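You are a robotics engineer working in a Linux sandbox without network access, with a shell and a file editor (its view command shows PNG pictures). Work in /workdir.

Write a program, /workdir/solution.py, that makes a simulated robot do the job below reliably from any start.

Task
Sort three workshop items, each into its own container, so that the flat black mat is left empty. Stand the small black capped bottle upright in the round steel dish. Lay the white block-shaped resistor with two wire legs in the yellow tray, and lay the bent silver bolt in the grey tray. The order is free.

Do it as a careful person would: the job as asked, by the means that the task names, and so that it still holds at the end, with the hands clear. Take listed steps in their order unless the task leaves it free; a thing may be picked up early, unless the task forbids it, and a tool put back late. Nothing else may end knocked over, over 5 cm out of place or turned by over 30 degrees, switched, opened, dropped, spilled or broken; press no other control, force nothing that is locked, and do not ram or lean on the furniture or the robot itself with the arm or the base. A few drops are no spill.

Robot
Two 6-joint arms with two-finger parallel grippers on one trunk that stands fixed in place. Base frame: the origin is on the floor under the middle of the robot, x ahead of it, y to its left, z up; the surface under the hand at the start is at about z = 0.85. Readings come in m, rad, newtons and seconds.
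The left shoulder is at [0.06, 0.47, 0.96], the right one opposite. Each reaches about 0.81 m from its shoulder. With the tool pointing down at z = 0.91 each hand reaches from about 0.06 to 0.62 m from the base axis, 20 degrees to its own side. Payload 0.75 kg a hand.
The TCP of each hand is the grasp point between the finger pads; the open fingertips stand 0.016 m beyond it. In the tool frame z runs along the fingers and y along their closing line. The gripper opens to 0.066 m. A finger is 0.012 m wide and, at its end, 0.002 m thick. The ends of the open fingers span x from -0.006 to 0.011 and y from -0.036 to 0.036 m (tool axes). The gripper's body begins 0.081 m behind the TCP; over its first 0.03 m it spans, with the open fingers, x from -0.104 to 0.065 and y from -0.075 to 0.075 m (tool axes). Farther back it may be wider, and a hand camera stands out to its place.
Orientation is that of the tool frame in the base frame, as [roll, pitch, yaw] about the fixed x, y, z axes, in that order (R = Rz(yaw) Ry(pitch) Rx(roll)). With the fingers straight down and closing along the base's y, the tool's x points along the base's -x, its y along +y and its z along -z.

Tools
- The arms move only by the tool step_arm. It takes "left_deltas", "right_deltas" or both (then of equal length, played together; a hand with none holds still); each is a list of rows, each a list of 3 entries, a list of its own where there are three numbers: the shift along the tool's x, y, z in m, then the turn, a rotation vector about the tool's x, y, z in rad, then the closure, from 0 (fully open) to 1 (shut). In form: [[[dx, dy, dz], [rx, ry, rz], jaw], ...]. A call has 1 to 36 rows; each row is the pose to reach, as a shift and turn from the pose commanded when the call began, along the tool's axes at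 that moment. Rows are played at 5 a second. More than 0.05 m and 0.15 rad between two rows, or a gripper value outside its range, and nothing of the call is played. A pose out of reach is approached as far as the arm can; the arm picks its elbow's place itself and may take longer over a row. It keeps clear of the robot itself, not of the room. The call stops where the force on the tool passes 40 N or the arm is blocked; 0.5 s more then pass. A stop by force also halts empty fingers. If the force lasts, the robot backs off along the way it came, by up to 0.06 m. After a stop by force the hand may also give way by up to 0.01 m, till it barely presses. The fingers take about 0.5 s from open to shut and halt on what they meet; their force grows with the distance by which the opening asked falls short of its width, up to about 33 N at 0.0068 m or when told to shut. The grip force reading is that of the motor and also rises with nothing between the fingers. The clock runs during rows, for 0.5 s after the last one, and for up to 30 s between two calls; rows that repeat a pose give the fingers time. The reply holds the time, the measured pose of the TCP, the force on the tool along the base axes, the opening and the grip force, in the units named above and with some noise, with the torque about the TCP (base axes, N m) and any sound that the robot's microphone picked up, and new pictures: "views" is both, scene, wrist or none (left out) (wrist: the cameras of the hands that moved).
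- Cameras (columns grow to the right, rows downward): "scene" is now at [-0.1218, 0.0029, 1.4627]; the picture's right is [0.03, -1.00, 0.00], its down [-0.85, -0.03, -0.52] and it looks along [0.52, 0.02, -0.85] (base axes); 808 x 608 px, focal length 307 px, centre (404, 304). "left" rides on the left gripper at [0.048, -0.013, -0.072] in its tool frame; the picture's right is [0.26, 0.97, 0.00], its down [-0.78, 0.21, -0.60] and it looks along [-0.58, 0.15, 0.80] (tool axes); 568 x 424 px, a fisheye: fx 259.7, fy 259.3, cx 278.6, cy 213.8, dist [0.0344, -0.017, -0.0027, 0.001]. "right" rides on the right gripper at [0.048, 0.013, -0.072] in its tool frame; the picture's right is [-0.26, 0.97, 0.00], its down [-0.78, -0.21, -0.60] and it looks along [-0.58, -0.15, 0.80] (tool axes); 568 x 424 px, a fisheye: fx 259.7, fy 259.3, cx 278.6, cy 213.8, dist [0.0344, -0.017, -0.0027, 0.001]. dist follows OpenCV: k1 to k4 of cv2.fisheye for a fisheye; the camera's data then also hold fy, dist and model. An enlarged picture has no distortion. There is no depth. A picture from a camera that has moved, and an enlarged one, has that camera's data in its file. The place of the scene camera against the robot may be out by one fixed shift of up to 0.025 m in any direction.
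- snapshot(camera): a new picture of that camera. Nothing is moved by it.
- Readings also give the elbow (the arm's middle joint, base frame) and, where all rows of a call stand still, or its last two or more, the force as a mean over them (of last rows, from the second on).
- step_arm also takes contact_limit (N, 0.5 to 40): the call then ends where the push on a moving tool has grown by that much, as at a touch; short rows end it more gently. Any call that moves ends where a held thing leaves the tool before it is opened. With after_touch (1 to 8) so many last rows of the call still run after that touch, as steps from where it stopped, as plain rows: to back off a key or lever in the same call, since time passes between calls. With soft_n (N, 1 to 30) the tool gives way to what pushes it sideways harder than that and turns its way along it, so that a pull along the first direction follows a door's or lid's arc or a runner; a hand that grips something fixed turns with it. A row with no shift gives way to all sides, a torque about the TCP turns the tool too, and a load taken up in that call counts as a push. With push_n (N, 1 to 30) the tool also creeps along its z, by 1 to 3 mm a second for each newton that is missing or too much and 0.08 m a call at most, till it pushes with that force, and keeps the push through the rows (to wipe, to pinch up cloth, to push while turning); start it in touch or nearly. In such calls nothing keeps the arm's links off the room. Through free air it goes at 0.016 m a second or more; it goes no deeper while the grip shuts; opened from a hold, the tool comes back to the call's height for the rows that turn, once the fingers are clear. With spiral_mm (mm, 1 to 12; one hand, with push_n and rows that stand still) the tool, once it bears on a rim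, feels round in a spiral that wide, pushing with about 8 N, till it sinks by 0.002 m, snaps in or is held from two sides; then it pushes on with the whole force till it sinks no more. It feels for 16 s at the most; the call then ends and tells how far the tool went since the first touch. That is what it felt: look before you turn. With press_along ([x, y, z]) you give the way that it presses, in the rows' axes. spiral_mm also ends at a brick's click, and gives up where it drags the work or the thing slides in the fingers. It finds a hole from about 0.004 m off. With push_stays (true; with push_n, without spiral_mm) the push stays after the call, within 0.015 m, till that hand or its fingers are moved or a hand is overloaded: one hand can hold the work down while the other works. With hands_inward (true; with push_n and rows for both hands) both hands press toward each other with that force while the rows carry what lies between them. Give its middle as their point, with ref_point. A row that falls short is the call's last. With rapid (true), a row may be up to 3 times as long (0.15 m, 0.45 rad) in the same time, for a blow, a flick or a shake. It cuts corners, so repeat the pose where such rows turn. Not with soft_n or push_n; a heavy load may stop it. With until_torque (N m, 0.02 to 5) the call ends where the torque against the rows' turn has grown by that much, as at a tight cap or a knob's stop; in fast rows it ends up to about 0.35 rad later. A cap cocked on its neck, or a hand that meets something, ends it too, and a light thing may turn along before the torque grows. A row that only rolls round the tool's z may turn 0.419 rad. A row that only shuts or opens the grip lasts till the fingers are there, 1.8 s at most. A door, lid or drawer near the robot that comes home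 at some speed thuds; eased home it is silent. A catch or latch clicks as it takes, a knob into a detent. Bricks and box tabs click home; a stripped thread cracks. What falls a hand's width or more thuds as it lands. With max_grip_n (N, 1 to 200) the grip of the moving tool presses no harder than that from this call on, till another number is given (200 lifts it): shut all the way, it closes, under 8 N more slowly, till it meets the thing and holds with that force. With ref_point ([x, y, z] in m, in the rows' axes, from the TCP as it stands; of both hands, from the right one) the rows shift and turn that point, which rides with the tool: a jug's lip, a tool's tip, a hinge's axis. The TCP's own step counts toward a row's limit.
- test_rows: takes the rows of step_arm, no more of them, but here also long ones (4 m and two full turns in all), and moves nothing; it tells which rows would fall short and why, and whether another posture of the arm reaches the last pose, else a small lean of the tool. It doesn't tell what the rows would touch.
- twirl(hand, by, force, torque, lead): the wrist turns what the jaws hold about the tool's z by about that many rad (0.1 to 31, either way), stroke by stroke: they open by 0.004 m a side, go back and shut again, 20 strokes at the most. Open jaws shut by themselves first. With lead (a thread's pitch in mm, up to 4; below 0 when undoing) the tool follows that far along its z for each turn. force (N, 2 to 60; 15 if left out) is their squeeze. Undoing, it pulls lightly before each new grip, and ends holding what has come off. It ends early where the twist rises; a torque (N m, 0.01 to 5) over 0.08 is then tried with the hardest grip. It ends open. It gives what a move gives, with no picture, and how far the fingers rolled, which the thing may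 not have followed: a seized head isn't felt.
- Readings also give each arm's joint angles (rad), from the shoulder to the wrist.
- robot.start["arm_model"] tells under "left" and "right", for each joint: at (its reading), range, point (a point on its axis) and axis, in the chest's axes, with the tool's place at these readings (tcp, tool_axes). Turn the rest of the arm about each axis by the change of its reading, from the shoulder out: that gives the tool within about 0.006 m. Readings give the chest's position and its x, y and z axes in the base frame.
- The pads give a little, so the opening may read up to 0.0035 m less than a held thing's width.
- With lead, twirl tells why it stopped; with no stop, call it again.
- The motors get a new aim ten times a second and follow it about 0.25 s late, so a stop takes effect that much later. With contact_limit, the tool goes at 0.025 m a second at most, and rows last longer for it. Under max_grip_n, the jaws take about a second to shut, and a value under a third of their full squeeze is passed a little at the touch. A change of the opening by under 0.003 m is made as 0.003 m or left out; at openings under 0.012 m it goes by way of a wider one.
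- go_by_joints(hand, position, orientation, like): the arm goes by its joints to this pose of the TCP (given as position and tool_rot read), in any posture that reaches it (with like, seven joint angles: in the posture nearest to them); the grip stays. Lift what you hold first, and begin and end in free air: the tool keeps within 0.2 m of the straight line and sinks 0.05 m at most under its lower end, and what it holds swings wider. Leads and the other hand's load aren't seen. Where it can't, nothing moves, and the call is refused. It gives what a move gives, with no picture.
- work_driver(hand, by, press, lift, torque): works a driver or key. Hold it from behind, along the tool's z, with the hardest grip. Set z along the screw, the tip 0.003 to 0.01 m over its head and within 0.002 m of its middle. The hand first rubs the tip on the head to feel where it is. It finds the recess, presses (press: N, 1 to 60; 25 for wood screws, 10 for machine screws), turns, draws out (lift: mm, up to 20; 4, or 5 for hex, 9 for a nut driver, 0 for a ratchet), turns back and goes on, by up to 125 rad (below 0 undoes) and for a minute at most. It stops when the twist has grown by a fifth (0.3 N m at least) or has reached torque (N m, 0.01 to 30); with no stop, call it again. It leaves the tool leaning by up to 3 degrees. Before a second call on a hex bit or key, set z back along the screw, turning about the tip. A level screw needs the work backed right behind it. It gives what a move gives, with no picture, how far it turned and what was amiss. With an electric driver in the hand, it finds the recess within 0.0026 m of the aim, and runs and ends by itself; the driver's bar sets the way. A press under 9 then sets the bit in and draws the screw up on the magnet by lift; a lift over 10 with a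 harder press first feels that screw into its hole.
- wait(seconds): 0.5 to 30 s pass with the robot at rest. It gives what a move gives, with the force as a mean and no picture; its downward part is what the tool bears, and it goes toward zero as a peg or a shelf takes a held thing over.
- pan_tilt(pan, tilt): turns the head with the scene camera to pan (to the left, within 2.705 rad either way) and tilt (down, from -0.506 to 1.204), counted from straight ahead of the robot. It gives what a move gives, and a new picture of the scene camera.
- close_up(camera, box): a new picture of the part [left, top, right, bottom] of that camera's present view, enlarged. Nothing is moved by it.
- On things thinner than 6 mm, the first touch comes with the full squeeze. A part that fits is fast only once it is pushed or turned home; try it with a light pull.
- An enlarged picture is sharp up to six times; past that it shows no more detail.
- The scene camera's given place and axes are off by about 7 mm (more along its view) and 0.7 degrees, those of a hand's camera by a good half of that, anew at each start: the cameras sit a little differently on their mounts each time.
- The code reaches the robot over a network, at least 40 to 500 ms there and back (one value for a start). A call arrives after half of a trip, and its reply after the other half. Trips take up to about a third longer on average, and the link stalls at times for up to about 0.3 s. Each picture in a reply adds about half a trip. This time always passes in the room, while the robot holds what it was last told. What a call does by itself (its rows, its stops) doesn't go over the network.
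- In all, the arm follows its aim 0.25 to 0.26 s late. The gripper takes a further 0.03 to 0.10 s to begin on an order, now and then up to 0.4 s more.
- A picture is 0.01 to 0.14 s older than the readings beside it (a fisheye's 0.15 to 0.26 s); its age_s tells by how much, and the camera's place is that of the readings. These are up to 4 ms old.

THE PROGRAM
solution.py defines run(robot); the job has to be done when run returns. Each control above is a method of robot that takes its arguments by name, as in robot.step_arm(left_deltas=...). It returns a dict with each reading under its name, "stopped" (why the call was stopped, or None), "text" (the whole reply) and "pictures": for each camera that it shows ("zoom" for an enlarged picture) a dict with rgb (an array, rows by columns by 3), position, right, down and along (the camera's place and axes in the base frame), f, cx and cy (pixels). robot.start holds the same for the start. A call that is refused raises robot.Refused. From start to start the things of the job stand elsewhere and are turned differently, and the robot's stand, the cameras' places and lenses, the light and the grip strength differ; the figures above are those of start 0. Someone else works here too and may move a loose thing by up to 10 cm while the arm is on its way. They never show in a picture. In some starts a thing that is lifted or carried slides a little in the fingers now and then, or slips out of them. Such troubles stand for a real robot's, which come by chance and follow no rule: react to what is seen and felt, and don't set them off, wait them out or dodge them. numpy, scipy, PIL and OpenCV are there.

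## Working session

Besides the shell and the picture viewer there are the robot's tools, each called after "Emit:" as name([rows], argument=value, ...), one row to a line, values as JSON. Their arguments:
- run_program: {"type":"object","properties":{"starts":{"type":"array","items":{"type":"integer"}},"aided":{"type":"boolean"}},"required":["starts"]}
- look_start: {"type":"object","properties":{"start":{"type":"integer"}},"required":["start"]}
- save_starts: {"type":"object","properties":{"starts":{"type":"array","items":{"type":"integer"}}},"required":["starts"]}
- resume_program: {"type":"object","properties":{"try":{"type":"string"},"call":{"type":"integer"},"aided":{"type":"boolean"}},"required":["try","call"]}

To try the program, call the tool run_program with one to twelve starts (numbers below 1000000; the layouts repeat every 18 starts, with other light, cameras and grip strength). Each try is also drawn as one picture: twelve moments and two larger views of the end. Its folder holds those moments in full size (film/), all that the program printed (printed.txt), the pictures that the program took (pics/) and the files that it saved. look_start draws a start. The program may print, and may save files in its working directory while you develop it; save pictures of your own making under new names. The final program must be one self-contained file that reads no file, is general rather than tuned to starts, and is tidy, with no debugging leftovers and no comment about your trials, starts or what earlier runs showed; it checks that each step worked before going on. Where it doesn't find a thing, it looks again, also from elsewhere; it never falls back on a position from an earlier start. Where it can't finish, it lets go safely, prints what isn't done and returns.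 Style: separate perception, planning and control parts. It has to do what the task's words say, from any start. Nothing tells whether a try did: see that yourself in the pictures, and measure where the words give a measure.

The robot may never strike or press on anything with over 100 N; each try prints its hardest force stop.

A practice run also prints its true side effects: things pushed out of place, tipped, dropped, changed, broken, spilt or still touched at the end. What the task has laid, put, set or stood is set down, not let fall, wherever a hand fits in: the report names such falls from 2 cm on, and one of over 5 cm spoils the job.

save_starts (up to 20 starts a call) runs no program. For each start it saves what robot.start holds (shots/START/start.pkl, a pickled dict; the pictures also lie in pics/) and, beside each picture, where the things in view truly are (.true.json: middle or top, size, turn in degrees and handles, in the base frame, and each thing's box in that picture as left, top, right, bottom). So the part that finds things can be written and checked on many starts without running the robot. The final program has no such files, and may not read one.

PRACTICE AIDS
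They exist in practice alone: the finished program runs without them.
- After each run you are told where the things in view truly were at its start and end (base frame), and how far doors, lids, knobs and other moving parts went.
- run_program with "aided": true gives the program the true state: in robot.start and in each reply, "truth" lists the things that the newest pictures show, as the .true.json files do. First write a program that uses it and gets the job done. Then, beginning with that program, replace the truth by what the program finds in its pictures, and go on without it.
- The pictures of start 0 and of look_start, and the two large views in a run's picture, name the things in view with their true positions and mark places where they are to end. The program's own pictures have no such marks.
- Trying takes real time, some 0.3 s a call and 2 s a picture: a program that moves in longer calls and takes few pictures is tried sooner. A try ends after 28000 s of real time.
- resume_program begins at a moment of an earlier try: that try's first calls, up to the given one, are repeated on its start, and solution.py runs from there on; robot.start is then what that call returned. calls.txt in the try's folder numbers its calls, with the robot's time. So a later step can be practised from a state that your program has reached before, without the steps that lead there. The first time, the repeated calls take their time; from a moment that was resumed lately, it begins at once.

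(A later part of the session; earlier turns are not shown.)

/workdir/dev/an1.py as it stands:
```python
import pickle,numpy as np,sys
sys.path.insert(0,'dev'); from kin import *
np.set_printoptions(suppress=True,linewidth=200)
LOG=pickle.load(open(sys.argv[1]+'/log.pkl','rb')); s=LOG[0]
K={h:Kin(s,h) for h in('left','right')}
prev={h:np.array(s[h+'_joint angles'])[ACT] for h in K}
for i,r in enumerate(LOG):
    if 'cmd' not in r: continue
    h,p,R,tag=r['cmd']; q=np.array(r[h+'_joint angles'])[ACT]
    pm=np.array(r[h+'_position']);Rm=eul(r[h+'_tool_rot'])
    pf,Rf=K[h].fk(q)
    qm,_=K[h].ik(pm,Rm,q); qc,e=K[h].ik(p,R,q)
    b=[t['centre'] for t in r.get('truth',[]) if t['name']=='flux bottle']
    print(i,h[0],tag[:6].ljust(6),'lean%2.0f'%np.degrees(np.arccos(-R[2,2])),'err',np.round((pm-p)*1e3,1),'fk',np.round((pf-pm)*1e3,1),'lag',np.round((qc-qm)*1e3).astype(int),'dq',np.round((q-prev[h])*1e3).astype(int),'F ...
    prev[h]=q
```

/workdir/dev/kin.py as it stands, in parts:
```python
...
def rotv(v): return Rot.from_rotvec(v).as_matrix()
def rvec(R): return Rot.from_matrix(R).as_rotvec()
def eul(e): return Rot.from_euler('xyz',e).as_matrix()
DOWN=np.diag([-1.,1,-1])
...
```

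View /tmp/a.png

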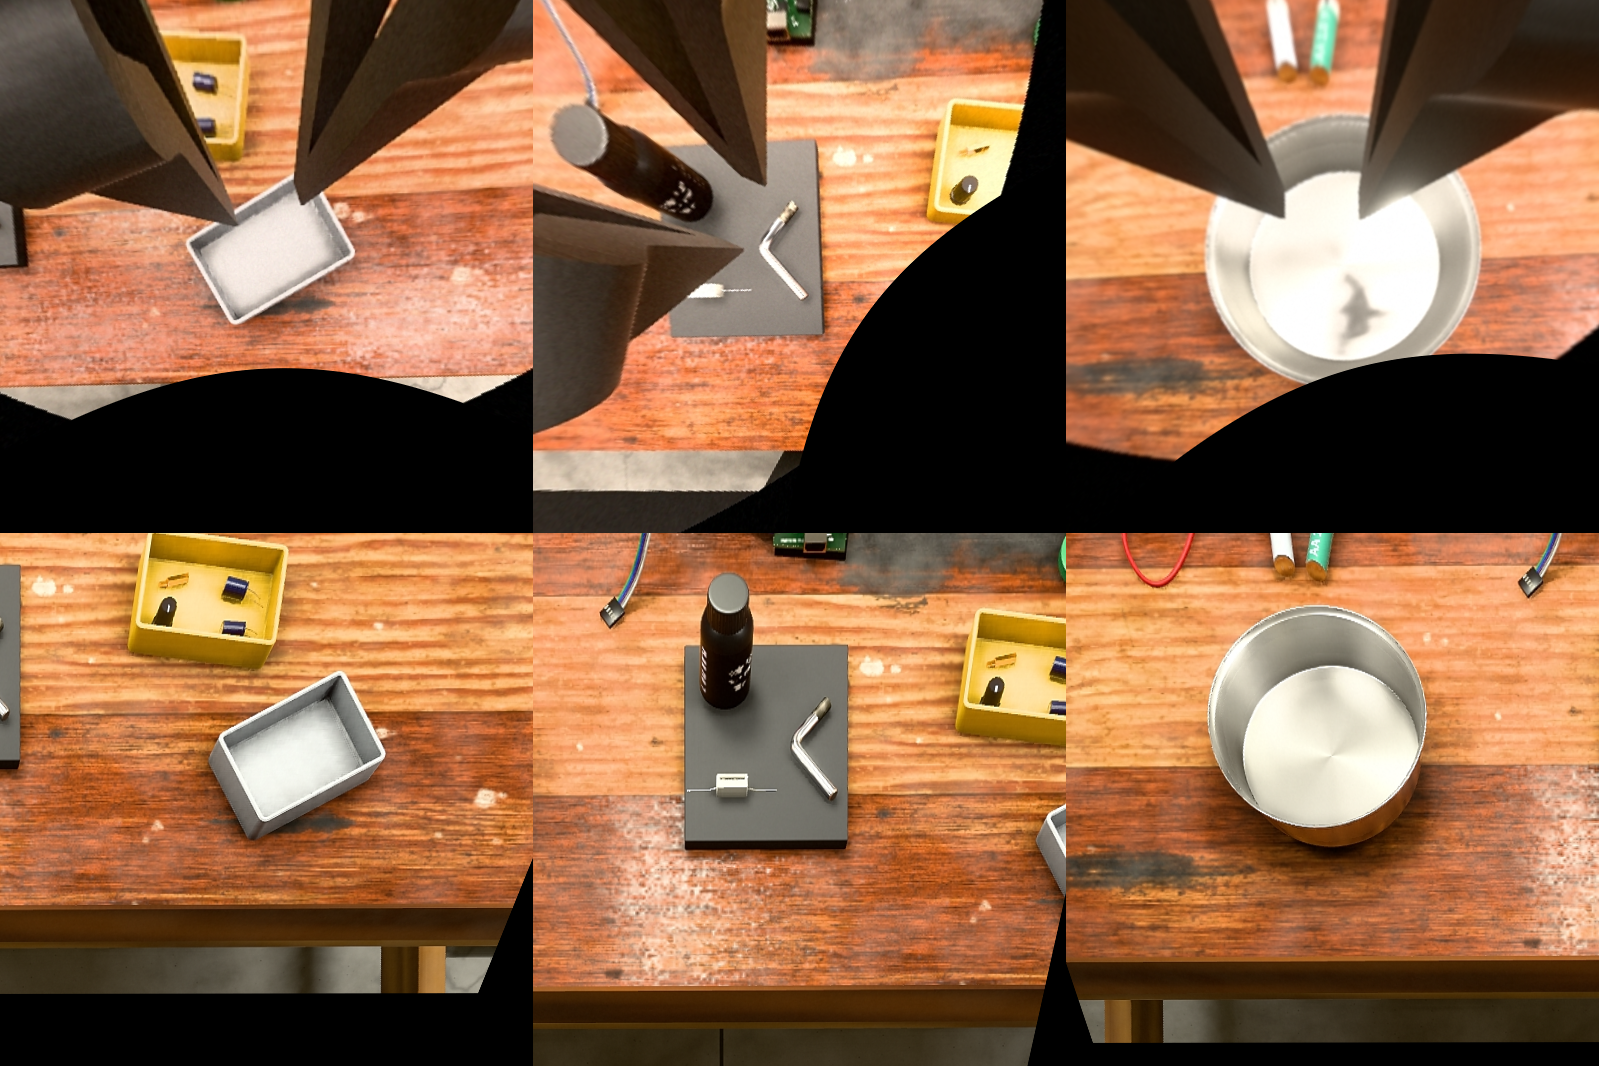

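```bash
cd /workdir; grep -h -o '{"name": "steel parts dish[^}]*}' shots/1/pics/*.true.json | head -1; cat > dev/exp2.py <<'E'
import pickle,cv2
def proj(p,X):
    d=np.asarray(X)-p['position']
    return np.array([p['cx']+p['f']*d@p['right']/(d@p['along']), p['cy']+p['f']*d@p['down']/(d@p['along'])])
LOG=[]
class Arm:
    def __init__(s,robot,hand):
        s.robot=robot;s.hand=hand;st=robot.start
        s.p=np.array(st[hand+'_position']);s.R=eul(st[hand+'_tool_rot']);s.jaw=0
    def joints(s,p,R):
        r=s.robot.go_by_joints(hand=s.hand,position=list(map(float,p)),orientation=list(Rot.from_matrix(R).as_euler('xyz')))
        s.p=np.array(p,float); s.R=R; r['cmd']=(s.hand,s.p,s.R,'joints'); LOG.append(r)
    def go(s,p,R=None,jaw=None,views='wrist',step=0.03,hold=2,tag='',**kw):
        R=s.R if R is None else R; jaw=s.jaw if jaw is None else jaw
        d=s.R.T@(np.array(p)-s.p); w=rvec(s.R.T@R)
        n=max(1,int(np.ceil(max(np.linalg.norm(d)/step,np.linalg.norm(w)/0.13))))
        rows=[[list(d*(i+1)/n),list(w*(i+1)/n),jaw] for i in range(n)]; rows+=[rows[-1]]*hold
        a={s.hand+'_deltas':rows}
        if views!='none': a['views']=views
        r=s.robot.step_arm(**a,**kw); s.p=np.array(p,float); s.R=R; s.jaw=jaw
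        r['cmd']=(s.hand,s.p,s.R,tag); LOG.append(r)
        if r['stopped']: print(tag,r['stopped'])
        return r
def orient(yaw,lean=(0,0)):
    return rotv([lean[1],-lean[0],0])@rotv([0,0,yaw])@DOWN
def run(robot):
    s=robot.start; LOG.append(s)
    T={}
    L=Arm(robot,'left');Rr=Arm(robot,'right')
    for a,y in((L,0.52),(Rr,-0.52)):
        a.go([a.p[0],a.p[1],1.10],DOWN,views='none'); a.go([0.27,y,1.10],DOWN,views='none'); a.joints([0.27,y,1.12],DOWN)
    r=robot.pan_tilt(pan=0.0,tilt=0.9); LOG.append(r); p=r['pictures']['scene']
    for t in s['truth']+r['truth']: T[t['name']]=np.array(t.get('centre',t.get('top')))
    u=proj(p,[0.38,0,0.85]); f=p['f']
    for k in (-1,0,1):
        w=f*0.27; h=w*0.75; c=u[0]+k*f*0.5
        r=robot.close_up(camera='scene',box=[int(c-w),int(u[1]-h),int(c+w),int(u[1]+h)]); r['tag']='tile'; LOG.append(r)
    rng=np.random.default_rng(int(T['dish'][0]*1e4))
    def reach(arm,P,yaw):
        sh=np.array([0.06,0.47 if arm.hand=='left' else -0.47,0.96]); u=(P-sh)[:2]; u/=np.linalg.norm(u)
        for a in np.radians(np.arange(0,30,2)):
            R=orient(yaw,u*a)
            if np.linalg.norm(P-0.2*R[:,2]-sh)<0.585: break
        return R
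    for arm,places in ((L,['dish','flux bottle']),(Rr,['scrap tray','parts tray','bent bolt'])):
        P=T[places[0]].copy(); P[2]=1.05; P[:2]+=[0.0,0.1 if arm is L else -0.1]
        for jaw in(0,0.7):
            arm.go(P,DOWN,jaw=jaw,tag='fing')
            r=robot.close_up(camera=arm.hand,box=[150,90,410,285]); r['tag']='fingzoom';r['hand']=arm.hand; LOG.append(r)
        for n in places:
            yaw=rng.uniform(-1.5,1.5)
            P=T[n].copy()
            zs={'dish':(0.99,0.94),'flux bottle':(1.0,0.965),'bent bolt':(0.99,0.96)}.get(n,(0.97,0.91))
            P[2]=zs[1]; R=reach(arm,P,yaw)
            P[2]=1.03; arm.go(P,R,jaw=0.5,views='none',tag='over')
            for z in zs:
                P[2]=z; arm.go(P,R,tag=n,step=0.015)
            for k in range(3):
                arm.go(P+rng.normal(size=3)*[0.006,0.006,0.003]+[0,0,0.012],R,views='none',tag='jit')
            P[2]=1.03; arm.go(P,R,tag='up',views='none')
        arm.go([0.27,0.52 if arm is L else -0.52,1.12],DOWN,jaw=0,views='none')
    for r in LOG:
        for p in r.get('pictures',{}).values(): p['png']=cv2.imencode('.png',p.pop('rgb'))[1]
    pickle.dump(LOG,open('log.pkl','wb'))
E
cat dev/kin.py dev/exp2.py > solution.py; df -h /workdir
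```

```text
{"name": "steel parts dish", "centre": [0.338, 0.227, 0.871], "size": [0.15, 0.146, 0.042], "yaw": -79.0, "tilt": 0, "foot_top_z": [0.85, 0.892], "box": [332, 127, 444, 236]}
Filesystem      Size  Used Avail Use% Mounted on
/dev/vda        252G  1.6G   80G   2% /
```

Emit:
run_program(starts=[20,21,26,27,30,33,35], aided=true)

```text
start 20: the program ran to its end; ended at 90 s after 55 calls; force stops 0; side effects: none; picture: runs/004_start20/film.png
truly, at the start (base frame, m): flux bottle middle [0.45, -0.02, 0.887], turned -90.0 degrees; dish top [0.36, 0.136, 0.864], turned 40.0 degrees; power resistor middle [0.387, -0.034, 0.863], turned 164.0 degrees; parts tray top [0.348, -0.193, 0.852], turned -104.0 degrees; bent bolt middle [0.4, -0.085, 0.863], turned -90.0 degrees; scrap tray top [0.35, -0.324, 0.852], turned -60.0 degrees; steel parts dish middle [0.36, 0.136, 0.871], turned 40.0 degrees; flux bottle cap middle [0.45, -0.02, 0.911], turned -90.0 degrees; control knob middle [0.356, -0.224, 0.86], turned -104.0 degrees; scrap tray middle [0.35, -0.324, 0.86], turned -60.0 degrees; brass standoff middle [0.327, -0.213, 0.854], turned -84.0 degrees; parts tray middle [0.348, -0.193, 0.86], turned -104.0 degrees; capacitor middle [0.37, -0.167, 0.857], turned -99.0 degrees; capacitor middle [0.342, -0.163, 0.857], turned -112.0 degrees; new carbon filter middle [0.41, -0.05, 0.854], turned -90.0 degrees; ribbon cable middle [0.519, 0.05, 0.866], turned to -0.0 degrees (shut 0.0, open 40.0)
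truly, at the end (base frame, m): flux bottle middle [0.45, -0.02, 0.887], turned -90.0 degrees; dish top [0.36, 0.136, 0.864], turned 40.0 degrees; power resistor middle [0.387, -0.034, 0.863], turned 164.0 degrees; parts tray top [0.348, -0.193, 0.852], turned -104.0 degrees; bent bolt middle [0.4, -0.085, 0.863], turned -90.0 degrees; scrap tray top [0.35, -0.324, 0.852], turned -60.0 degrees; scrap tray middle [0.35, -0.324, 0.86], turned -60.0 degrees; case lid middle [0.415, 0.68, 0.853], turned -78.0 degrees; board brush middle [0.416, -0.69, 0.858], turned -10.0 degrees; brass wool middle [0.538, -0.585, 0.871], slid to -0.0 (shut 0.0, open 0.012); brass wool pot middle [0.538, -0.585, 0.865], turned -90.0 degrees; control knob middle [0.356, -0.224, 0.86], turned -104.0 degrees; brass standoff middle [0.327, -0.213, 0.854], turned -84.0 degrees; probe lead middle [0.587, 0.495, 0.863]; spliced wire middle [0.52, -0.721, 0.852], turned -82.0 degrees; solder dispenser middle [0.606, -0.455, 0.858], turned 10.0 degrees
truly, parts that move: ribbon cable turns from 0 (shut) to 40 (open) degrees: -0 at the start, -0 to -0 on the way, -0 at the end; brass wool slides from 0 (shut) to 12 (open) mm: -0 at the start, -0 to -0 on the way, -0 at the end; ribbon cable turns from 0 (shut) to 40 (open) degrees: -0 at the start, -0 to -0 on the way, -0 at the end; ribbon cable turns from 0 (shut) to 40 (open) degrees: -0 at the start, -0 to -0 on the way, -0 at the end; wire loom turns from 0 (shut) to 40 (open) degrees: -0 at the start, -0 to -0 on the way, 0 at the end; wire loom turns from 0 (shut) to 40 (open) degrees: 0 at the start, 0 to 0 on the way, 0 at the end; wire loom turns from 0 (shut) to 40 (open) degrees: 0 at the start, 0 to 0 on the way, 0 at the end; wire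 loom turns from 0 (shut) to 40 (open) degrees: -0 at the start, -0 to -0 on the way, -0 at the end

start 21: the program ran to its end; ended at 88 s after 55 calls; force stops 0; side effects: none; picture: runs/004_start21/film.png
truly, at the start (base frame, m): flux bottle middle [0.45, 0.13, 0.887], turned -90.0 degrees; dish top [0.391, 0.34, 0.864], turned 92.0 degrees; power resistor middle [0.367, 0.135, 0.863], turned -81.0 degrees; parts tray top [0.459, -0.018, 0.852], turned 7.0 degrees; bent bolt middle [0.4, 0.065, 0.863], turned -90.0 degrees; scrap tray top [0.329, -0.09, 0.852], turned -25.0 degrees; scrap tray middle [0.329, -0.09, 0.86], turned -25.0 degrees; capacitor middle [0.427, -0.006, 0.857], turned 12.0 degrees; capacitor middle [0.433, -0.034, 0.857], turned -1.0 degrees; parts tray middle [0.459, -0.018, 0.86], turned 7.0 degrees; flux bottle cap middle [0.45, 0.13, 0.911], turned -90.0 degrees; new carbon filter middle [0.41, 0.1, 0.854], turned -90.0 degrees; control knob middle [0.485, 0.0, 0.86], turned 7.0 degrees; brass standoff middle [0.485, -0.031, 0.854], turned 27.0 degrees; steel parts dish middle [0.391, 0.34, 0.871], turned 92.0 degrees; desoldering braid middle [0.561, -0.128, 0.854], turned 25.0 degrees
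truly, at the end (base frame, m): flux bottle middle [0.45, 0.13, 0.887], turned -90.0 degrees; dish top [0.391, 0.34, 0.864], turned 92.0 degrees; power resistor middle [0.367, 0.135, 0.863], turned -81.0 degrees; parts tray top [0.459, -0.019, 0.852], turned 7.0 degrees; bent bolt middle [0.4, 0.065, 0.863], turned -90.0 degrees; scrap tray top [0.329, -0.09, 0.852], turned -25.0 degrees; capacitor middle [0.432, -0.035, 0.857], turned -1.0 degrees; parts tray middle [0.459, -0.019, 0.86], turned 7.0 degrees; capacitor middle [0.427, -0.007, 0.857], turned 12.0 degrees; control knob middle [0.485, 0.0, 0.86], turned 7.0 degrees; brass standoff middle [0.485, -0.031, 0.854], turned 27.0 degrees; flux bottle cap middle [0.45, 0.13, 0.911], turned -90.0 degrees; scrap tray middle [0.329, -0.09, 0.86], turned -25.0 degrees; new carbon filter middle [0.41, 0.1, 0.854], turned -90.0 degrees; desoldering braid middle [0.561, -0.128, 0.854], turned 25.0 degrees; output board middle [0.568, 0.07, 0.854], turned to 0.0 degrees (shut 0.0, open 40.0)
truly, parts that move: ribbon cable turns from 0 (shut) to 40 (open) degrees: -0 at the start, -0 to -0 on the way, -0 at the end; brass wool slides from 0 (shut) to 12 (open) mm: -0 at the start, -0 to -0 on the way, -0 at the end; ribbon cable turns from 0 (shut) to 40 (open) degrees: -0 at the start, -0 to -0 on the way, -0 at the end; ribbon cable turns from 0 (shut) to 40 (open) degrees: -0 at the start, -0 to -0 on the way, -0 at the end; ribbon cable turns from 0 (shut) to 40 (open) degrees: 0 at the start, 0 to 0 on the way, 0 at the end; output board turns from 0 (shut) to 40 (open) degrees: 0 at the start, 0 to 0 on the way, 0 at the end; wire loom turns from 0 (shut) to 40 (open) degrees: 0 at the start, 0 to 0 on the way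, 0 at the end; wire loom turns from 0 (shut) to 40 (open) degrees: -0 at the start, -0 to -0 on the way, -0 at the end

start 26: the program ran to its end; ended at 91 s after 55 calls; force stops 1, the hardest at 40 N; side effects: none; picture: runs/004_start26/film.png
truly, at the start (base frame, m): flux bottle middle [0.4, 0.18, 0.887], turned -90.0 degrees; dish top [0.288, 0.382, 0.864], turned 99.0 degrees; power resistor middle [0.325, 0.175, 0.863], turned -90.0 degrees; parts tray top [0.338, -0.153, 0.852], turned -43.0 degrees; bent bolt middle [0.35, 0.115, 0.863], turned -90.0 degrees; scrap tray top [0.374, -0.01, 0.852], turned -118.0 degrees; scrap tray middle [0.374, -0.01, 0.86], turned -118.0 degrees; capacitor middle [0.327, -0.121, 0.857], turned -38.0 degrees; flux bottle cap middle [0.4, 0.18, 0.911], turned -90.0 degrees; capacitor middle [0.309, -0.143, 0.857], turned -51.0 degrees; parts tray middle [0.338, -0.153, 0.86], turned -43.0 degrees; control knob middle [0.369, -0.161, 0.86], turned -43.0 degrees; brass standoff middle [0.345, -0.181, 0.854], turned -23.0 degrees; new carbon filter middle [0.36, 0.15, 0.854], turned -90.0 degrees; desoldering braid middle [0.511, -0.078, 0.854], turned 25.0 degrees; ribbon cable middle [0.51, 0.212, 0.911], turned to -0.0 degrees (shut 0.0, open 40.0)
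truly, at the end (base frame, m): flux bottle middle [0.4, 0.18, 0.887], turned -90.0 degrees; dish top [0.288, 0.382, 0.864], turned 99.0 degrees; power resistor middle [0.325, 0.175, 0.863], turned -90.0 degrees; parts tray top [0.338, -0.153, 0.852], turned -43.0 degrees; bent bolt middle [0.35, 0.115, 0.863], turned -90.0 degrees; scrap tray top [0.374, -0.01, 0.852], turned -118.0 degrees; steel parts dish middle [0.288, 0.382, 0.871], turned 99.0 degrees; board brush middle [0.366, -0.49, 0.858], turned -10.0 degrees; battery middle [0.492, 0.442, 0.857], turned 7.0 degrees; battery middle [0.488, 0.412, 0.857], turned -10.0 degrees; spliced wire middle [0.47, -0.521, 0.852], turned -82.0 degrees; probe lead middle [0.537, 0.545, 0.863]; brass wool middle [0.488, -0.385, 0.871], slid to -0.0 (shut 0.0, open 0.012); brass wool pot middle [0.488, -0.385, 0.865], turned -90.0 degrees; used carbon filter middle [0.566, -0.61, 0.954], turned -90.0 degrees; probe lead middle [0.537, 0.695, 0.863]
truly, parts that move: ribbon cable turns from 0 (shut) to 40 (open) degrees: -0 at the start, -0 to -0 on the way, -0 at the end; brass wool slides from 0 (shut) to 12 (open) mm: -0 at the start, -0 to -0 on the way, -0 at the end; fume fan switch turns from -12 (shut) to 12 (open) degrees: -12 at the start, -12 to -12 on the way, -12 at the end; ribbon cable turns from 0 (shut) to 40 (open) degrees: -0 at the start, -0 to -0 on the way, -0 at the end; ribbon cable turns from 0 (shut) to 40 (open) degrees: -0 at the start, -0 to -0 on the way, -0 at the end; ribbon cable turns from 0 (shut) to 40 (open) degrees: 0 at the start, 0 to 0 on the way, 0 at the end; ribbon cable turns from 0 (shut) to 40 (open) degrees: -0 at the start, -0 to -0 on the way, -0 at the end; wire loom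 turns from 0 (shut) to 40 (open) degrees: 0 at the start, 0 to 0 on the way, 0 at the end
bent bolt stopped in row 5 (right hand): the force on the tool passed its limit at 40 N (the readings are from after the stop); the commanded pose is now the measured one

start 27: the program ran to its end; ended at 93 s after 55 calls; force stops 0; side effects: none; picture: runs/004_start27/film.png
truly, at the start (base frame, m): flux bottle middle [0.45, 0.08, 0.887], turned -90.0 degrees; dish top [0.344, 0.213, 0.864], turned -166.0 degrees; power resistor middle [0.384, 0.087, 0.863], turned 139.0 degrees; parts tray top [0.461, -0.187, 0.852], turned 95.0 degrees; bent bolt middle [0.4, 0.015, 0.863], turned -90.0 degrees; scrap tray top [0.305, -0.232, 0.852], turned -34.0 degrees; case lid middle [0.415, 0.78, 0.853], turned -78.0 degrees; scrap tray middle [0.305, -0.232, 0.86], turned -34.0 degrees; control knob middle [0.444, -0.16, 0.86], turned 95.0 degrees; capacitor middle [0.448, -0.218, 0.857], turned 100.0 degrees; parts tray middle [0.461, -0.187, 0.86], turned 95.0 degrees; new carbon filter middle [0.41, 0.05, 0.854], turned -90.0 degrees; flux bottle cap middle [0.45, 0.08, 0.911], turned -90.0 degrees; capacitor middle [0.476, -0.214, 0.857], turned 87.0 degrees; probe lead middle [0.587, 0.595, 0.863]; desoldering braid middle [0.561, -0.178, 0.854], turned 25.0 degrees
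truly, at the end (base frame, m): flux bottle middle [0.45, 0.08, 0.887], turned -90.0 degrees; dish top [0.344, 0.213, 0.864], turned -166.0 degrees; power resistor middle [0.384, 0.087, 0.863], turned 139.0 degrees; parts tray top [0.461, -0.187, 0.852], turned 95.0 degrees; bent bolt middle [0.4, 0.015, 0.863], turned -90.0 degrees; scrap tray top [0.305, -0.232, 0.852], turned -34.0 degrees; board brush middle [0.416, -0.59, 0.858], turned -10.0 degrees; brass wool middle [0.538, -0.485, 0.871], slid to -0.0 (shut 0.0, open 0.012); scrap tray middle [0.305, -0.232, 0.86], turned -34.0 degrees; brass wool pot middle [0.538, -0.485, 0.865], turned -90.0 degrees; spliced wire middle [0.52, -0.622, 0.852], turned -82.0 degrees; case lid middle [0.415, 0.78, 0.853], turned -78.0 degrees; steel parts dish middle [0.344, 0.213, 0.871], turned -166.0 degrees; probe lead middle [0.587, 0.595, 0.863]; probe lead middle [0.587, 0.445, 0.863]; battery middle [0.542, 0.342, 0.857], turned 7.0 degrees
truly, parts that move: output board turns from 0 (shut) to 40 (open) degrees: 0 at the start, 0 to 0 on the way, 0 at the end; brass wool slides from 0 (shut) to 12 (open) mm: -0 at the start, -0 to -0 on the way, -0 at the end; ribbon cable turns from 0 (shut) to 40 (open) degrees: -0 at the start, -0 to -0 on the way, -0 at the end; ribbon cable turns from 0 (shut) to 40 (open) degrees: -0 at the start, -0 to -0 on the way, -0 at the end; ribbon cable turns from 0 (shut) to 40 (open) degrees: -0 at the start, -0 to -0 on the way, -0 at the end; ribbon cable turns from 0 (shut) to 40 (open) degrees: 0 at the start, 0 to 0 on the way, 0 at the end; wire loom turns from 0 (shut) to 40 (open) degrees: 0 at the start, 0 to 0 on the way, 0 at the end; wire loom turns from 0 (shut) to 40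 (open) degrees: -0 at the start, -0 to -0 on the way, -0 at the end

start 30: the program ran to its end; ended at 86 s after 55 calls; force stops 0; side effects: none; picture: runs/004_start30/film.png
truly, at the start (base frame, m): flux bottle middle [0.4, -0.02, 0.887], turned -90.0 degrees; dish top [0.309, 0.121, 0.864], turned -93.0 degrees; power resistor middle [0.33, -0.021, 0.863], turned -131.0 degrees; parts tray top [0.416, -0.178, 0.852], turned -13.0 degrees; bent bolt middle [0.35, -0.085, 0.863], turned -90.0 degrees; scrap tray top [0.274, -0.293, 0.852], turned -4.0 degrees; flux bottle cap middle [0.4, -0.02, 0.911], turned -90.0 degrees; steel parts dish middle [0.309, 0.121, 0.871], turned -93.0 degrees; capacitor middle [0.386, -0.184, 0.857], turned -21.0 degrees; parts tray middle [0.416, -0.178, 0.86], turned -13.0 degrees; capacitor middle [0.39, -0.156, 0.857], turned -8.0 degrees; brass standoff middle [0.436, -0.199, 0.854], turned 7.0 degrees; control knob middle [0.447, -0.169, 0.86], turned -13.0 degrees; scrap tray middle [0.274, -0.293, 0.86], turned -4.0 degrees; new carbon filter middle [0.36, -0.05, 0.854], turned -90.0 degrees; desoldering braid middle [0.511, -0.278, 0.854], turned 25.0 degrees
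truly, at the end (base frame, m): flux bottle middle [0.4, -0.02, 0.887], turned -90.0 degrees; dish top [0.309, 0.121, 0.864], turned -93.0 degrees; power resistor middle [0.33, -0.021, 0.863], turned -131.0 degrees; parts tray top [0.416, -0.178, 0.852], turned -13.0 degrees; bent bolt middle [0.35, -0.085, 0.863], turned -90.0 degrees; scrap tray top [0.274, -0.293, 0.852], turned -4.0 degrees; case lid middle [0.365, 0.68, 0.853], turned -78.0 degrees; board brush middle [0.366, -0.69, 0.858], turned -10.0 degrees; brass wool middle [0.488, -0.585, 0.871], slid to -0.0 (shut 0.0, open 0.012); brass wool pot middle [0.488, -0.585, 0.865], turned -90.0 degrees; scrap tray middle [0.274, -0.293, 0.86], turned -4.0 degrees; probe lead middle [0.537, 0.495, 0.863]; solder dispenser middle [0.556, -0.455, 0.858], turned 10.0 degrees; lamp board middle [0.515, -0.38, 0.859], turned -86.0 degrees; probe lead middle [0.537, 0.345, 0.863]; desoldering braid middle [0.511, -0.278, 0.854], turned 25.0 degrees
truly, parts that move: output board turns from 0 (shut) to 40 (open) degrees: 0 at the start, 0 to 0 on the way, 0 at the end; brass wool slides from 0 (shut) to 12 (open) mm: -0 at the start, -0 to -0 on the way, -0 at the end; ribbon cable turns from 0 (shut) to 40 (open) degrees: -0 at the start, -0 to -0 on the way, -0 at the end; ribbon cable turns from 0 (shut) to 40 (open) degrees: -0 at the start, -0 to -0 on the way, -0 at the end; ribbon cable turns from 0 (shut) to 40 (open) degrees: -0 at the start, -0 to -0 on the way, -0 at the end; wire loom turns from 0 (shut) to 40 (open) degrees: 0 at the start, 0 to 0 on the way, 0 at the end; wire loom turns from 0 (shut) to 40 (open) degrees: 0 at the start, 0 to 0 on the way, 0 at the end; mode dial turns from 0 (shut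) to 270 (open) degrees: 0 at the start, 0 to 0 on the way, 0 at the end

start 33: the program ran to its end; ended at 91 s after 55 calls; force stops 0; side effects: none; picture: runs/004_start33/film.png
truly, at the start (base frame, m): flux bottle middle [0.5, -0.02, 0.887], turned -90.0 degrees; dish top [0.378, 0.112, 0.864], turned -5.0 degrees; power resistor middle [0.414, -0.03, 0.863], turned -152.0 degrees; parts tray top [0.503, -0.181, 0.852], turned -80.0 degrees; bent bolt middle [0.45, -0.085, 0.863], turned -90.0 degrees; scrap tray top [0.384, -0.299, 0.852], turned -126.0 degrees; steel parts dish middle [0.378, 0.112, 0.871], turned -5.0 degrees; scrap tray middle [0.384, -0.299, 0.86], turned -126.0 degrees; flux bottle cap middle [0.5, -0.02, 0.911], turned -90.0 degrees; capacitor middle [0.485, -0.156, 0.857], turned -88.0 degrees; parts tray middle [0.503, -0.181, 0.86], turned -80.0 degrees; new carbon filter middle [0.46, -0.05, 0.854], turned -90.0 degrees; capacitor middle [0.513, -0.149, 0.857], turned -75.0 degrees; control knob middle [0.523, -0.206, 0.86], turned -80.0 degrees; ribbon cable middle [0.569, 0.05, 0.866], turned to -0.0 degrees (shut 0.0, open 40.0); ribbon cable middle [0.61, 0.012, 0.911], turned to -0.0 degrees (shut 0.0, open 40.0)
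truly, at the end (base frame, m): flux bottle middle [0.5, -0.02, 0.887], turned -90.0 degrees; dish top [0.378, 0.112, 0.864], turned -5.0 degrees; power resistor middle [0.414, -0.03, 0.863], turned -152.0 degrees; parts tray top [0.503, -0.181, 0.852], turned -80.0 degrees; bent bolt middle [0.45, -0.085, 0.863], turned -90.0 degrees; scrap tray top [0.384, -0.299, 0.852], turned -126.0 degrees; board brush middle [0.466, -0.69, 0.858], turned -10.0 degrees; brass wool middle [0.588, -0.585, 0.871], slid to -0.0 (shut 0.0, open 0.012); brass wool pot middle [0.588, -0.585, 0.865], turned -90.0 degrees; spliced wire middle [0.57, -0.722, 0.852], turned -82.0 degrees; scrap tray middle [0.384, -0.299, 0.86], turned -126.0 degrees; case lid middle [0.465, 0.68, 0.853], turned -78.0 degrees; solder dispenser middle [0.656, -0.455, 0.858], turned 10.0 degrees; lamp board middle [0.615, -0.38, 0.859], turned -86.0 degrees; used carbon filter middle [0.666, -0.81, 0.954], turned -90.0 degrees; soldering iron middle [0.744, -0.53, 0.896], turned 0.0 degrees
truly, parts that move: ribbon cable turns from 0 (shut) to 40 (open) degrees: -0 at the start, -0 to -0 on the way, -0 at the end; ribbon cable turns from 0 (shut) to 40 (open) degrees: -0 at the start, -0 to -0 on the way, -0 at the end; ribbon cable turns from 0 (shut) to 40 (open) degrees: -0 at the start, -0 to -0 on the way, -0 at the end; brass wool slides from 0 (shut) to 12 (open) mm: -0 at the start, -0 to -0 on the way, -0 at the end; wire loom turns from 0 (shut) to 40 (open) degrees: -0 at the start, -0 to -0 on the way, 0 at the end; output board turns from 0 (shut) to 40 (open) degrees: 0 at the start, 0 to 0 on the way, 0 at the end; wire loom turns from 0 (shut) to 40 (open) degrees: 0 at the start, 0 to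 0 on the way, 0 at the end; wire loom turns from 0 (shut) to 40 (open) degrees: -0 at the start, -0 to -0 on the way, -0 at the end

start 35: the program ran to its end; ended at 86 s after 55 calls; force stops 0; side effects: none; picture: runs/004_start35/film.png
truly, at the start (base frame, m): flux bottle middle [0.4, -0.02, 0.887], turned -90.0 degrees; dish top [0.299, 0.215, 0.864], turned -34.0 degrees; power resistor middle [0.325, -0.025, 0.863], turned -90.0 degrees; parts tray top [0.396, -0.311, 0.852], turned -168.0 degrees; bent bolt middle [0.35, -0.085, 0.863], turned -90.0 degrees; scrap tray top [0.235, -0.331, 0.852], turned 167.0 degrees; flux bottle cap middle [0.4, -0.02, 0.911], turned -90.0 degrees; brass standoff middle [0.369, -0.301, 0.854], turned -148.0 degrees; capacitor middle [0.421, -0.293, 0.857], turned -176.0 degrees; parts tray middle [0.396, -0.311, 0.86], turned -168.0 degrees; control knob middle [0.372, -0.332, 0.86], turned -168.0 degrees; capacitor middle [0.429, -0.32, 0.857], turned -163.0 degrees; new carbon filter middle [0.36, -0.05, 0.854], turned -90.0 degrees; scrap tray middle [0.235, -0.331, 0.86], turned 167.0 degrees; steel parts dish middle [0.299, 0.215, 0.871], turned -34.0 degrees; desoldering braid middle [0.511, -0.278, 0.854], turned 25.0 degrees
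truly, at the end (base frame, m): flux bottle middle [0.4, -0.02, 0.887], turned -90.0 degrees; dish top [0.299, 0.215, 0.864], turned -34.0 degrees; power resistor middle [0.325, -0.025, 0.863], turned -90.0 degrees; parts tray top [0.396, -0.311, 0.852], turned -168.0 degrees; bent bolt middle [0.35, -0.085, 0.863], turned -90.0 degrees; scrap tray top [0.235, -0.331, 0.852], turned 167.0 degrees; case lid middle [0.365, 0.68, 0.853], turned -78.0 degrees; scrap tray middle [0.235, -0.331, 0.86], turned 167.0 degrees; board brush middle [0.366, -0.69, 0.858], turned -10.0 degrees; control knob middle [0.372, -0.332, 0.86], turned -168.0 degrees; brass wool middle [0.488, -0.585, 0.871], slid to -0.0 (shut 0.0, open 0.012); brass wool pot middle [0.488, -0.585, 0.865], turned -90.0 degrees; parts tray middle [0.396, -0.311, 0.86], turned -168.0 degrees; brass standoff middle [0.369, -0.301, 0.854], turned -148.0 degrees; capacitor middle [0.429, -0.32, 0.857], turned -163.0 degrees; probe lead middle [0.537, 0.495, 0.863]
truly, parts that move: brass wool slides from 0 (shut) to 12 (open) mm: -0 at the start, -0 to -0 on the way, -0 at the end; ribbon cable turns from 0 (shut) to 40 (open) degrees: -0 at the start, -0 to -0 on the way, -0 at the end; ribbon cable turns from 0 (shut) to 40 (open) degrees: -0 at the start, -0 to -0 on the way, -0 at the end; wire loom turns from 0 (shut) to 40 (open) degrees: -0 at the start, -0 to -0 on the way, -0 at the end; wire loom turns from 0 (shut) to 40 (open) degrees: 0 at the start, 0 to 0 on the way, 0 at the end; wire loom turns from 0 (shut) to 40 (open) degrees: 0 at the start, 0 to 0 on the way, 0 at the end; output board turns from 0 (shut) to 40 (open) degrees: 0 at the start, 0 to 0 on the way, 0 at the end; ribbon cable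 turns from 0 (shut) to 40 (open) degrees: 0 at the start, 0 to 0 on the way, 0 at the end
```

```bash
cd /workdir; sed -i "s/np.round(r\[h+'_mean force'\])/np.round(r.get(h+'_mean force',r[h+'_wrist_force']))/; s/,b if 'pictures' in r and r\['pictures'\] else ''//" dev/an1.py; python3 dev/an1.py runs/004_start26 | sed -n '1,6p;40,46p'; cat > dev/data.py <<'E'
import pickle,cv2,glob
def load(d):
    LOG=pickle.load(open(d+'/log.pkl','rb'))
    for r in LOG:
        for p in r.get('pictures',{}).values():
            if 'png' in p: p['rgb']=cv2.imdecode(p.pop('png'),1)
    return LOG
E
cd dev; python3 - <<'E'
from data import *
import numpy as np
from PIL import Image
LOG=load('../runs/004_start27')
z=[r['pictures']['zoom']['rgb'] for r in LOG if r.get('tag')=='fingzoom']
print([a.shape for a in z], LOG[3]['text'][:300])
g=lambda a:(255*(a/255.)**0.6).astype(np.uint8)
LOG=load('../runs/004_start26')
r=[r for r in LOG if r.get('stopped')][0]; print(r['text'][:100],[ (k,v) for k,v in r.items() if k.startswith('right')])
im=r['pictures']['right']['rgb']; pad=np.zeros((568,568,3),np.uint8); pad[:424]=im
Image.fromarray(np.vstack([np.hstack([g(z[0]),g(z[1]),pad]),np.hstack([g(z[2]),g(z[3]),pad*0])])).save('/tmp/a.png')
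E
```

```text
1 l        lean 0 err [ 2.7 -3.4 -5.4] fk [ 0.4 -0.4 -0. ] lag [ -1 -24   9   0  -2   0] dq [   0    0  113    0 -106    0] F [ 10 -10   7]
2 l        lean 0 err [ 1.8  0.7 -3.1] fk [ 0.3 -0.3  0.4] lag [ 16 -10  -3 -16   5  13] dq [-1105  -410   379    17    23 -1101] F [7 1 3]
3 l joints lean 0 err [-1.5 -0.3 -4.3] fk [ 0.3 -0.1  0.2] lag [  3   1 -16  -3   4   4] dq [ 13   0 -63 -14  64   9] F [-7  0 -9]
4 r        lean 0 err [-1.4 -2.3 -4.2] fk [ 0.9 -0.6 -0.3] lag [   0 -127  249   -2 -125    3] dq [  -2  108 -317    2  190    0] F [ -5 -10  -4]
5 r        lean 0 err [ -3.   -2.8 -12.6] fk [ 0.8 -0.2  0.3] lag [ 36   7 -48 -21  32  35] dq [-1370 -1228  1675    19  -433 -1367] F [ 1  0 -1]
6 r joints lean 0 err [-2.   0.2 -4.2] fk [ 0.1  0.1 -0.1] lag [  3   4 -18  -2   6   2] dq [  33   13 -104  -19   91   30] F [ -9   1 -11]
48 r over   lean28 err [ 15.5 -18.1  -8.5] fk [ 0.5 -0.6 -0.2] lag [  21   67 -149   44   60  -95] dq [  230   705 -1132   -44   -89  1607] F [-12 -23  -8]
49 r bent b lean28 err [ 16.1 -17.8 -32.1] fk [ 0.4 -0.4 -0.2] lag [  21    5  -99   47   32 -104] dq [   0  -45  291   -3 -206   11] F [18 35  5]
50 r bent b lean28 err [ 15.4 -19.7 -38.6] fk [ 0.5 -0.3 -0.1] lag [  21  -18  -73   49   16 -107] dq [   0   -2  122   -4 -108    3] F [13 23  4]
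51 r jit    lean28 err [ 16.1 -19.8 -38. ] fk [ 0.2 -0.2 -0.2] lag [  23   -3 -101   44   30 -102] dq [ 19   2 -61  -5  57  18] F [ -9 -18  -7]
52 r jit    lean28 err [ 14.4 -21.  -25.1] fk [ 0.5 -0.6 -0.2] lag [  20   22 -109   50   29 -108] dq [-22   0  -5   7 -10 -21] F [-12 -23  -3]
53 r jit    lean28 err [ 15.7 -19.4 -25.8] fk [ 0.7 -0.3  0.3] lag [  21   16 -100   48   30 -106] dq [  0   0 -21   0  15   0] F [-15 -29  -6]
54 r up     lean28 err [ 18.6 -16.9 -24.7] fk [ 0.5 -0.3  0.2] lag [ 23   8 -82  47  23 -93] dq [   1  124 -434    2  308   -9] F [ -8 -16  -3]
[(568, 568, 3), (568, 568, 3), (568, 568, 3), (568, 568, 3)] time_s: 4.8
left_position: [0.2687, 0.519, 1.1156]
left_tool_rot: [-3.14, -0.01, -3.14]
left_wrist_force: [-7.0, -3.1, -9.9]
left_ft_torque: [0.18, -0.31, 0.09]
left_opening: 0.0659
left_grip_force: 0.0
left_joint angles: [-0.232, -0.452, 0.0, 1.824, 0.0, 1.782, -0.23]
left_elbow: [-0.015, 0.452, 1.
time_s: 78.5
left_position: [0.2715, 0.5196, 1.1153]
left_tool_rot: [-3.134, -0.018, -3.141]
left_wr [('right_position', [0.3661, 0.0972, 0.9579]), ('right_tool_rot', [2.818, -0.286, 1.855]), ('right_wrist_force', [2.6, 5.7, 2.2]), ('right_mean force', [18.24, 34.6, 4.91]), ('right_ft_torque', [-0.1, 0.2, -0.02]), ('right_opening', 0.0331), ('right_grip_force', 0.0), ('right_joint angles', [1.089, 0.838, 0.0, 0.656, -0.045, 1.222, 2.428]), ('right_elbow', [0.1821, -0.2369, 1.1169]), ("right joints allow a turn about the tool's z of", [0.524, -5.411])]
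```

View /tmp/a.png

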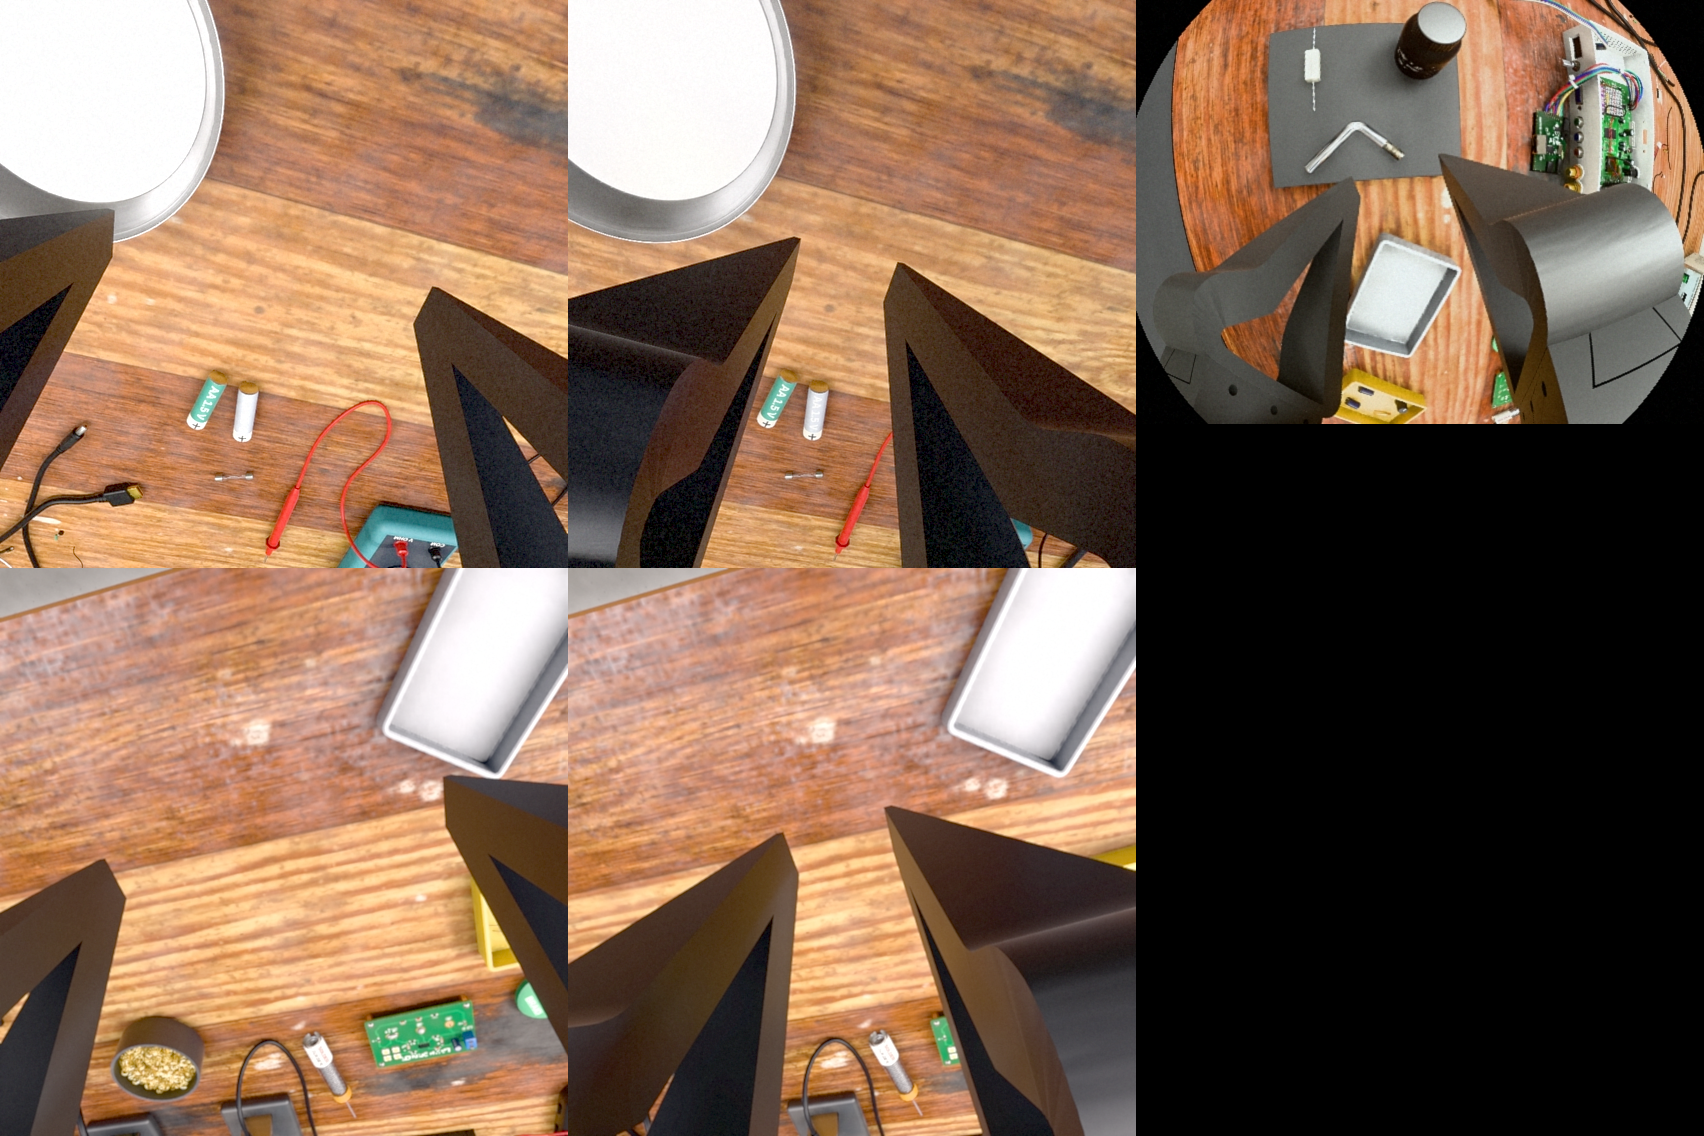

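```bash
cd /workdir/dev; python3 - <<'E'
from data import *
import numpy as np
LOG=load('../runs/004_start26')
for i in (4,47,48,49): print(i,LOG[i]['stopped'],[l for l in LOG[i]['text'].split('\n') if not l.startswith(('left','right','chest','head'))])
E
cat > fing.py <<'E'
from data import *
from cam import *
import glob
from scipy.optimize import least_squares
np.set_printoptions(suppress=True,precision=1,linewidth=200)
def contour_pts(rgb):
    v=cv2.GaussianBlur(rgb.max(2).astype(np.float32),(0,0),1)
    m=(v<85).astype(np.uint8); m=cv2.morphologyEx(m,cv2.MORPH_OPEN,np.ones((3,3)))
    n,lab,st,_=cv2.connectedComponentsWithStats(m)
    out=[]
    for k in np.argsort(-st[1:,4])[:2]+1:
        c=max(cv2.findContours((lab==k).astype(np.uint8),cv2.RETR_EXTERNAL,cv2.CHAIN_APPROX_NONE)[0],key=len)
        a=cv2.approxPolyDP(c,1.6,True)[:,0]
        out.append(a)
    return sorted(out,key=lambda a:a[:,0].mean())
for d in ['004_start27','004_start20']:
    LOG=load('../runs/'+d)
    for r in LOG:
        if r.get('tag')=='fingzoom':
            p=r['pictures']['zoom']; print(r['hand'],r[r['hand']+'_opening'],p['f'],p['cx'],p['cy'])
            for a in contour_pts(p['rgb']): print('   ',a.tolist()[:14])
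E
python3 fing.py
```

```text
4 None ['time_s: 6.4']
47 None ['time_s: 73.4']
48 None ['time_s: 76.8']
49 stopped in row 5 (right hand): the force on the tool passed its limit at 40 N (the readings are from after the stop); the commanded pose is now the measured one ['time_s: 78.5', 'stops so far: 1, the hardest at 40 N', 'stopped in row 5 (right hand): the force on the tool passed its limit at 40 N (the readings are from after the stop); the commanded pose is now the measured one']Traceback (most recent call last):
  File "/workdir/dev/fing.py", line 20, in <module>
    p=r['pictures']['zoom']; print(r['hand'],r[r['hand']+'_opening'],p['f'],p['cx'],p['cy'])
                                             ~^^^^^^^^^^^^^^^^^^^^^^
KeyError: 'left_opening'
```

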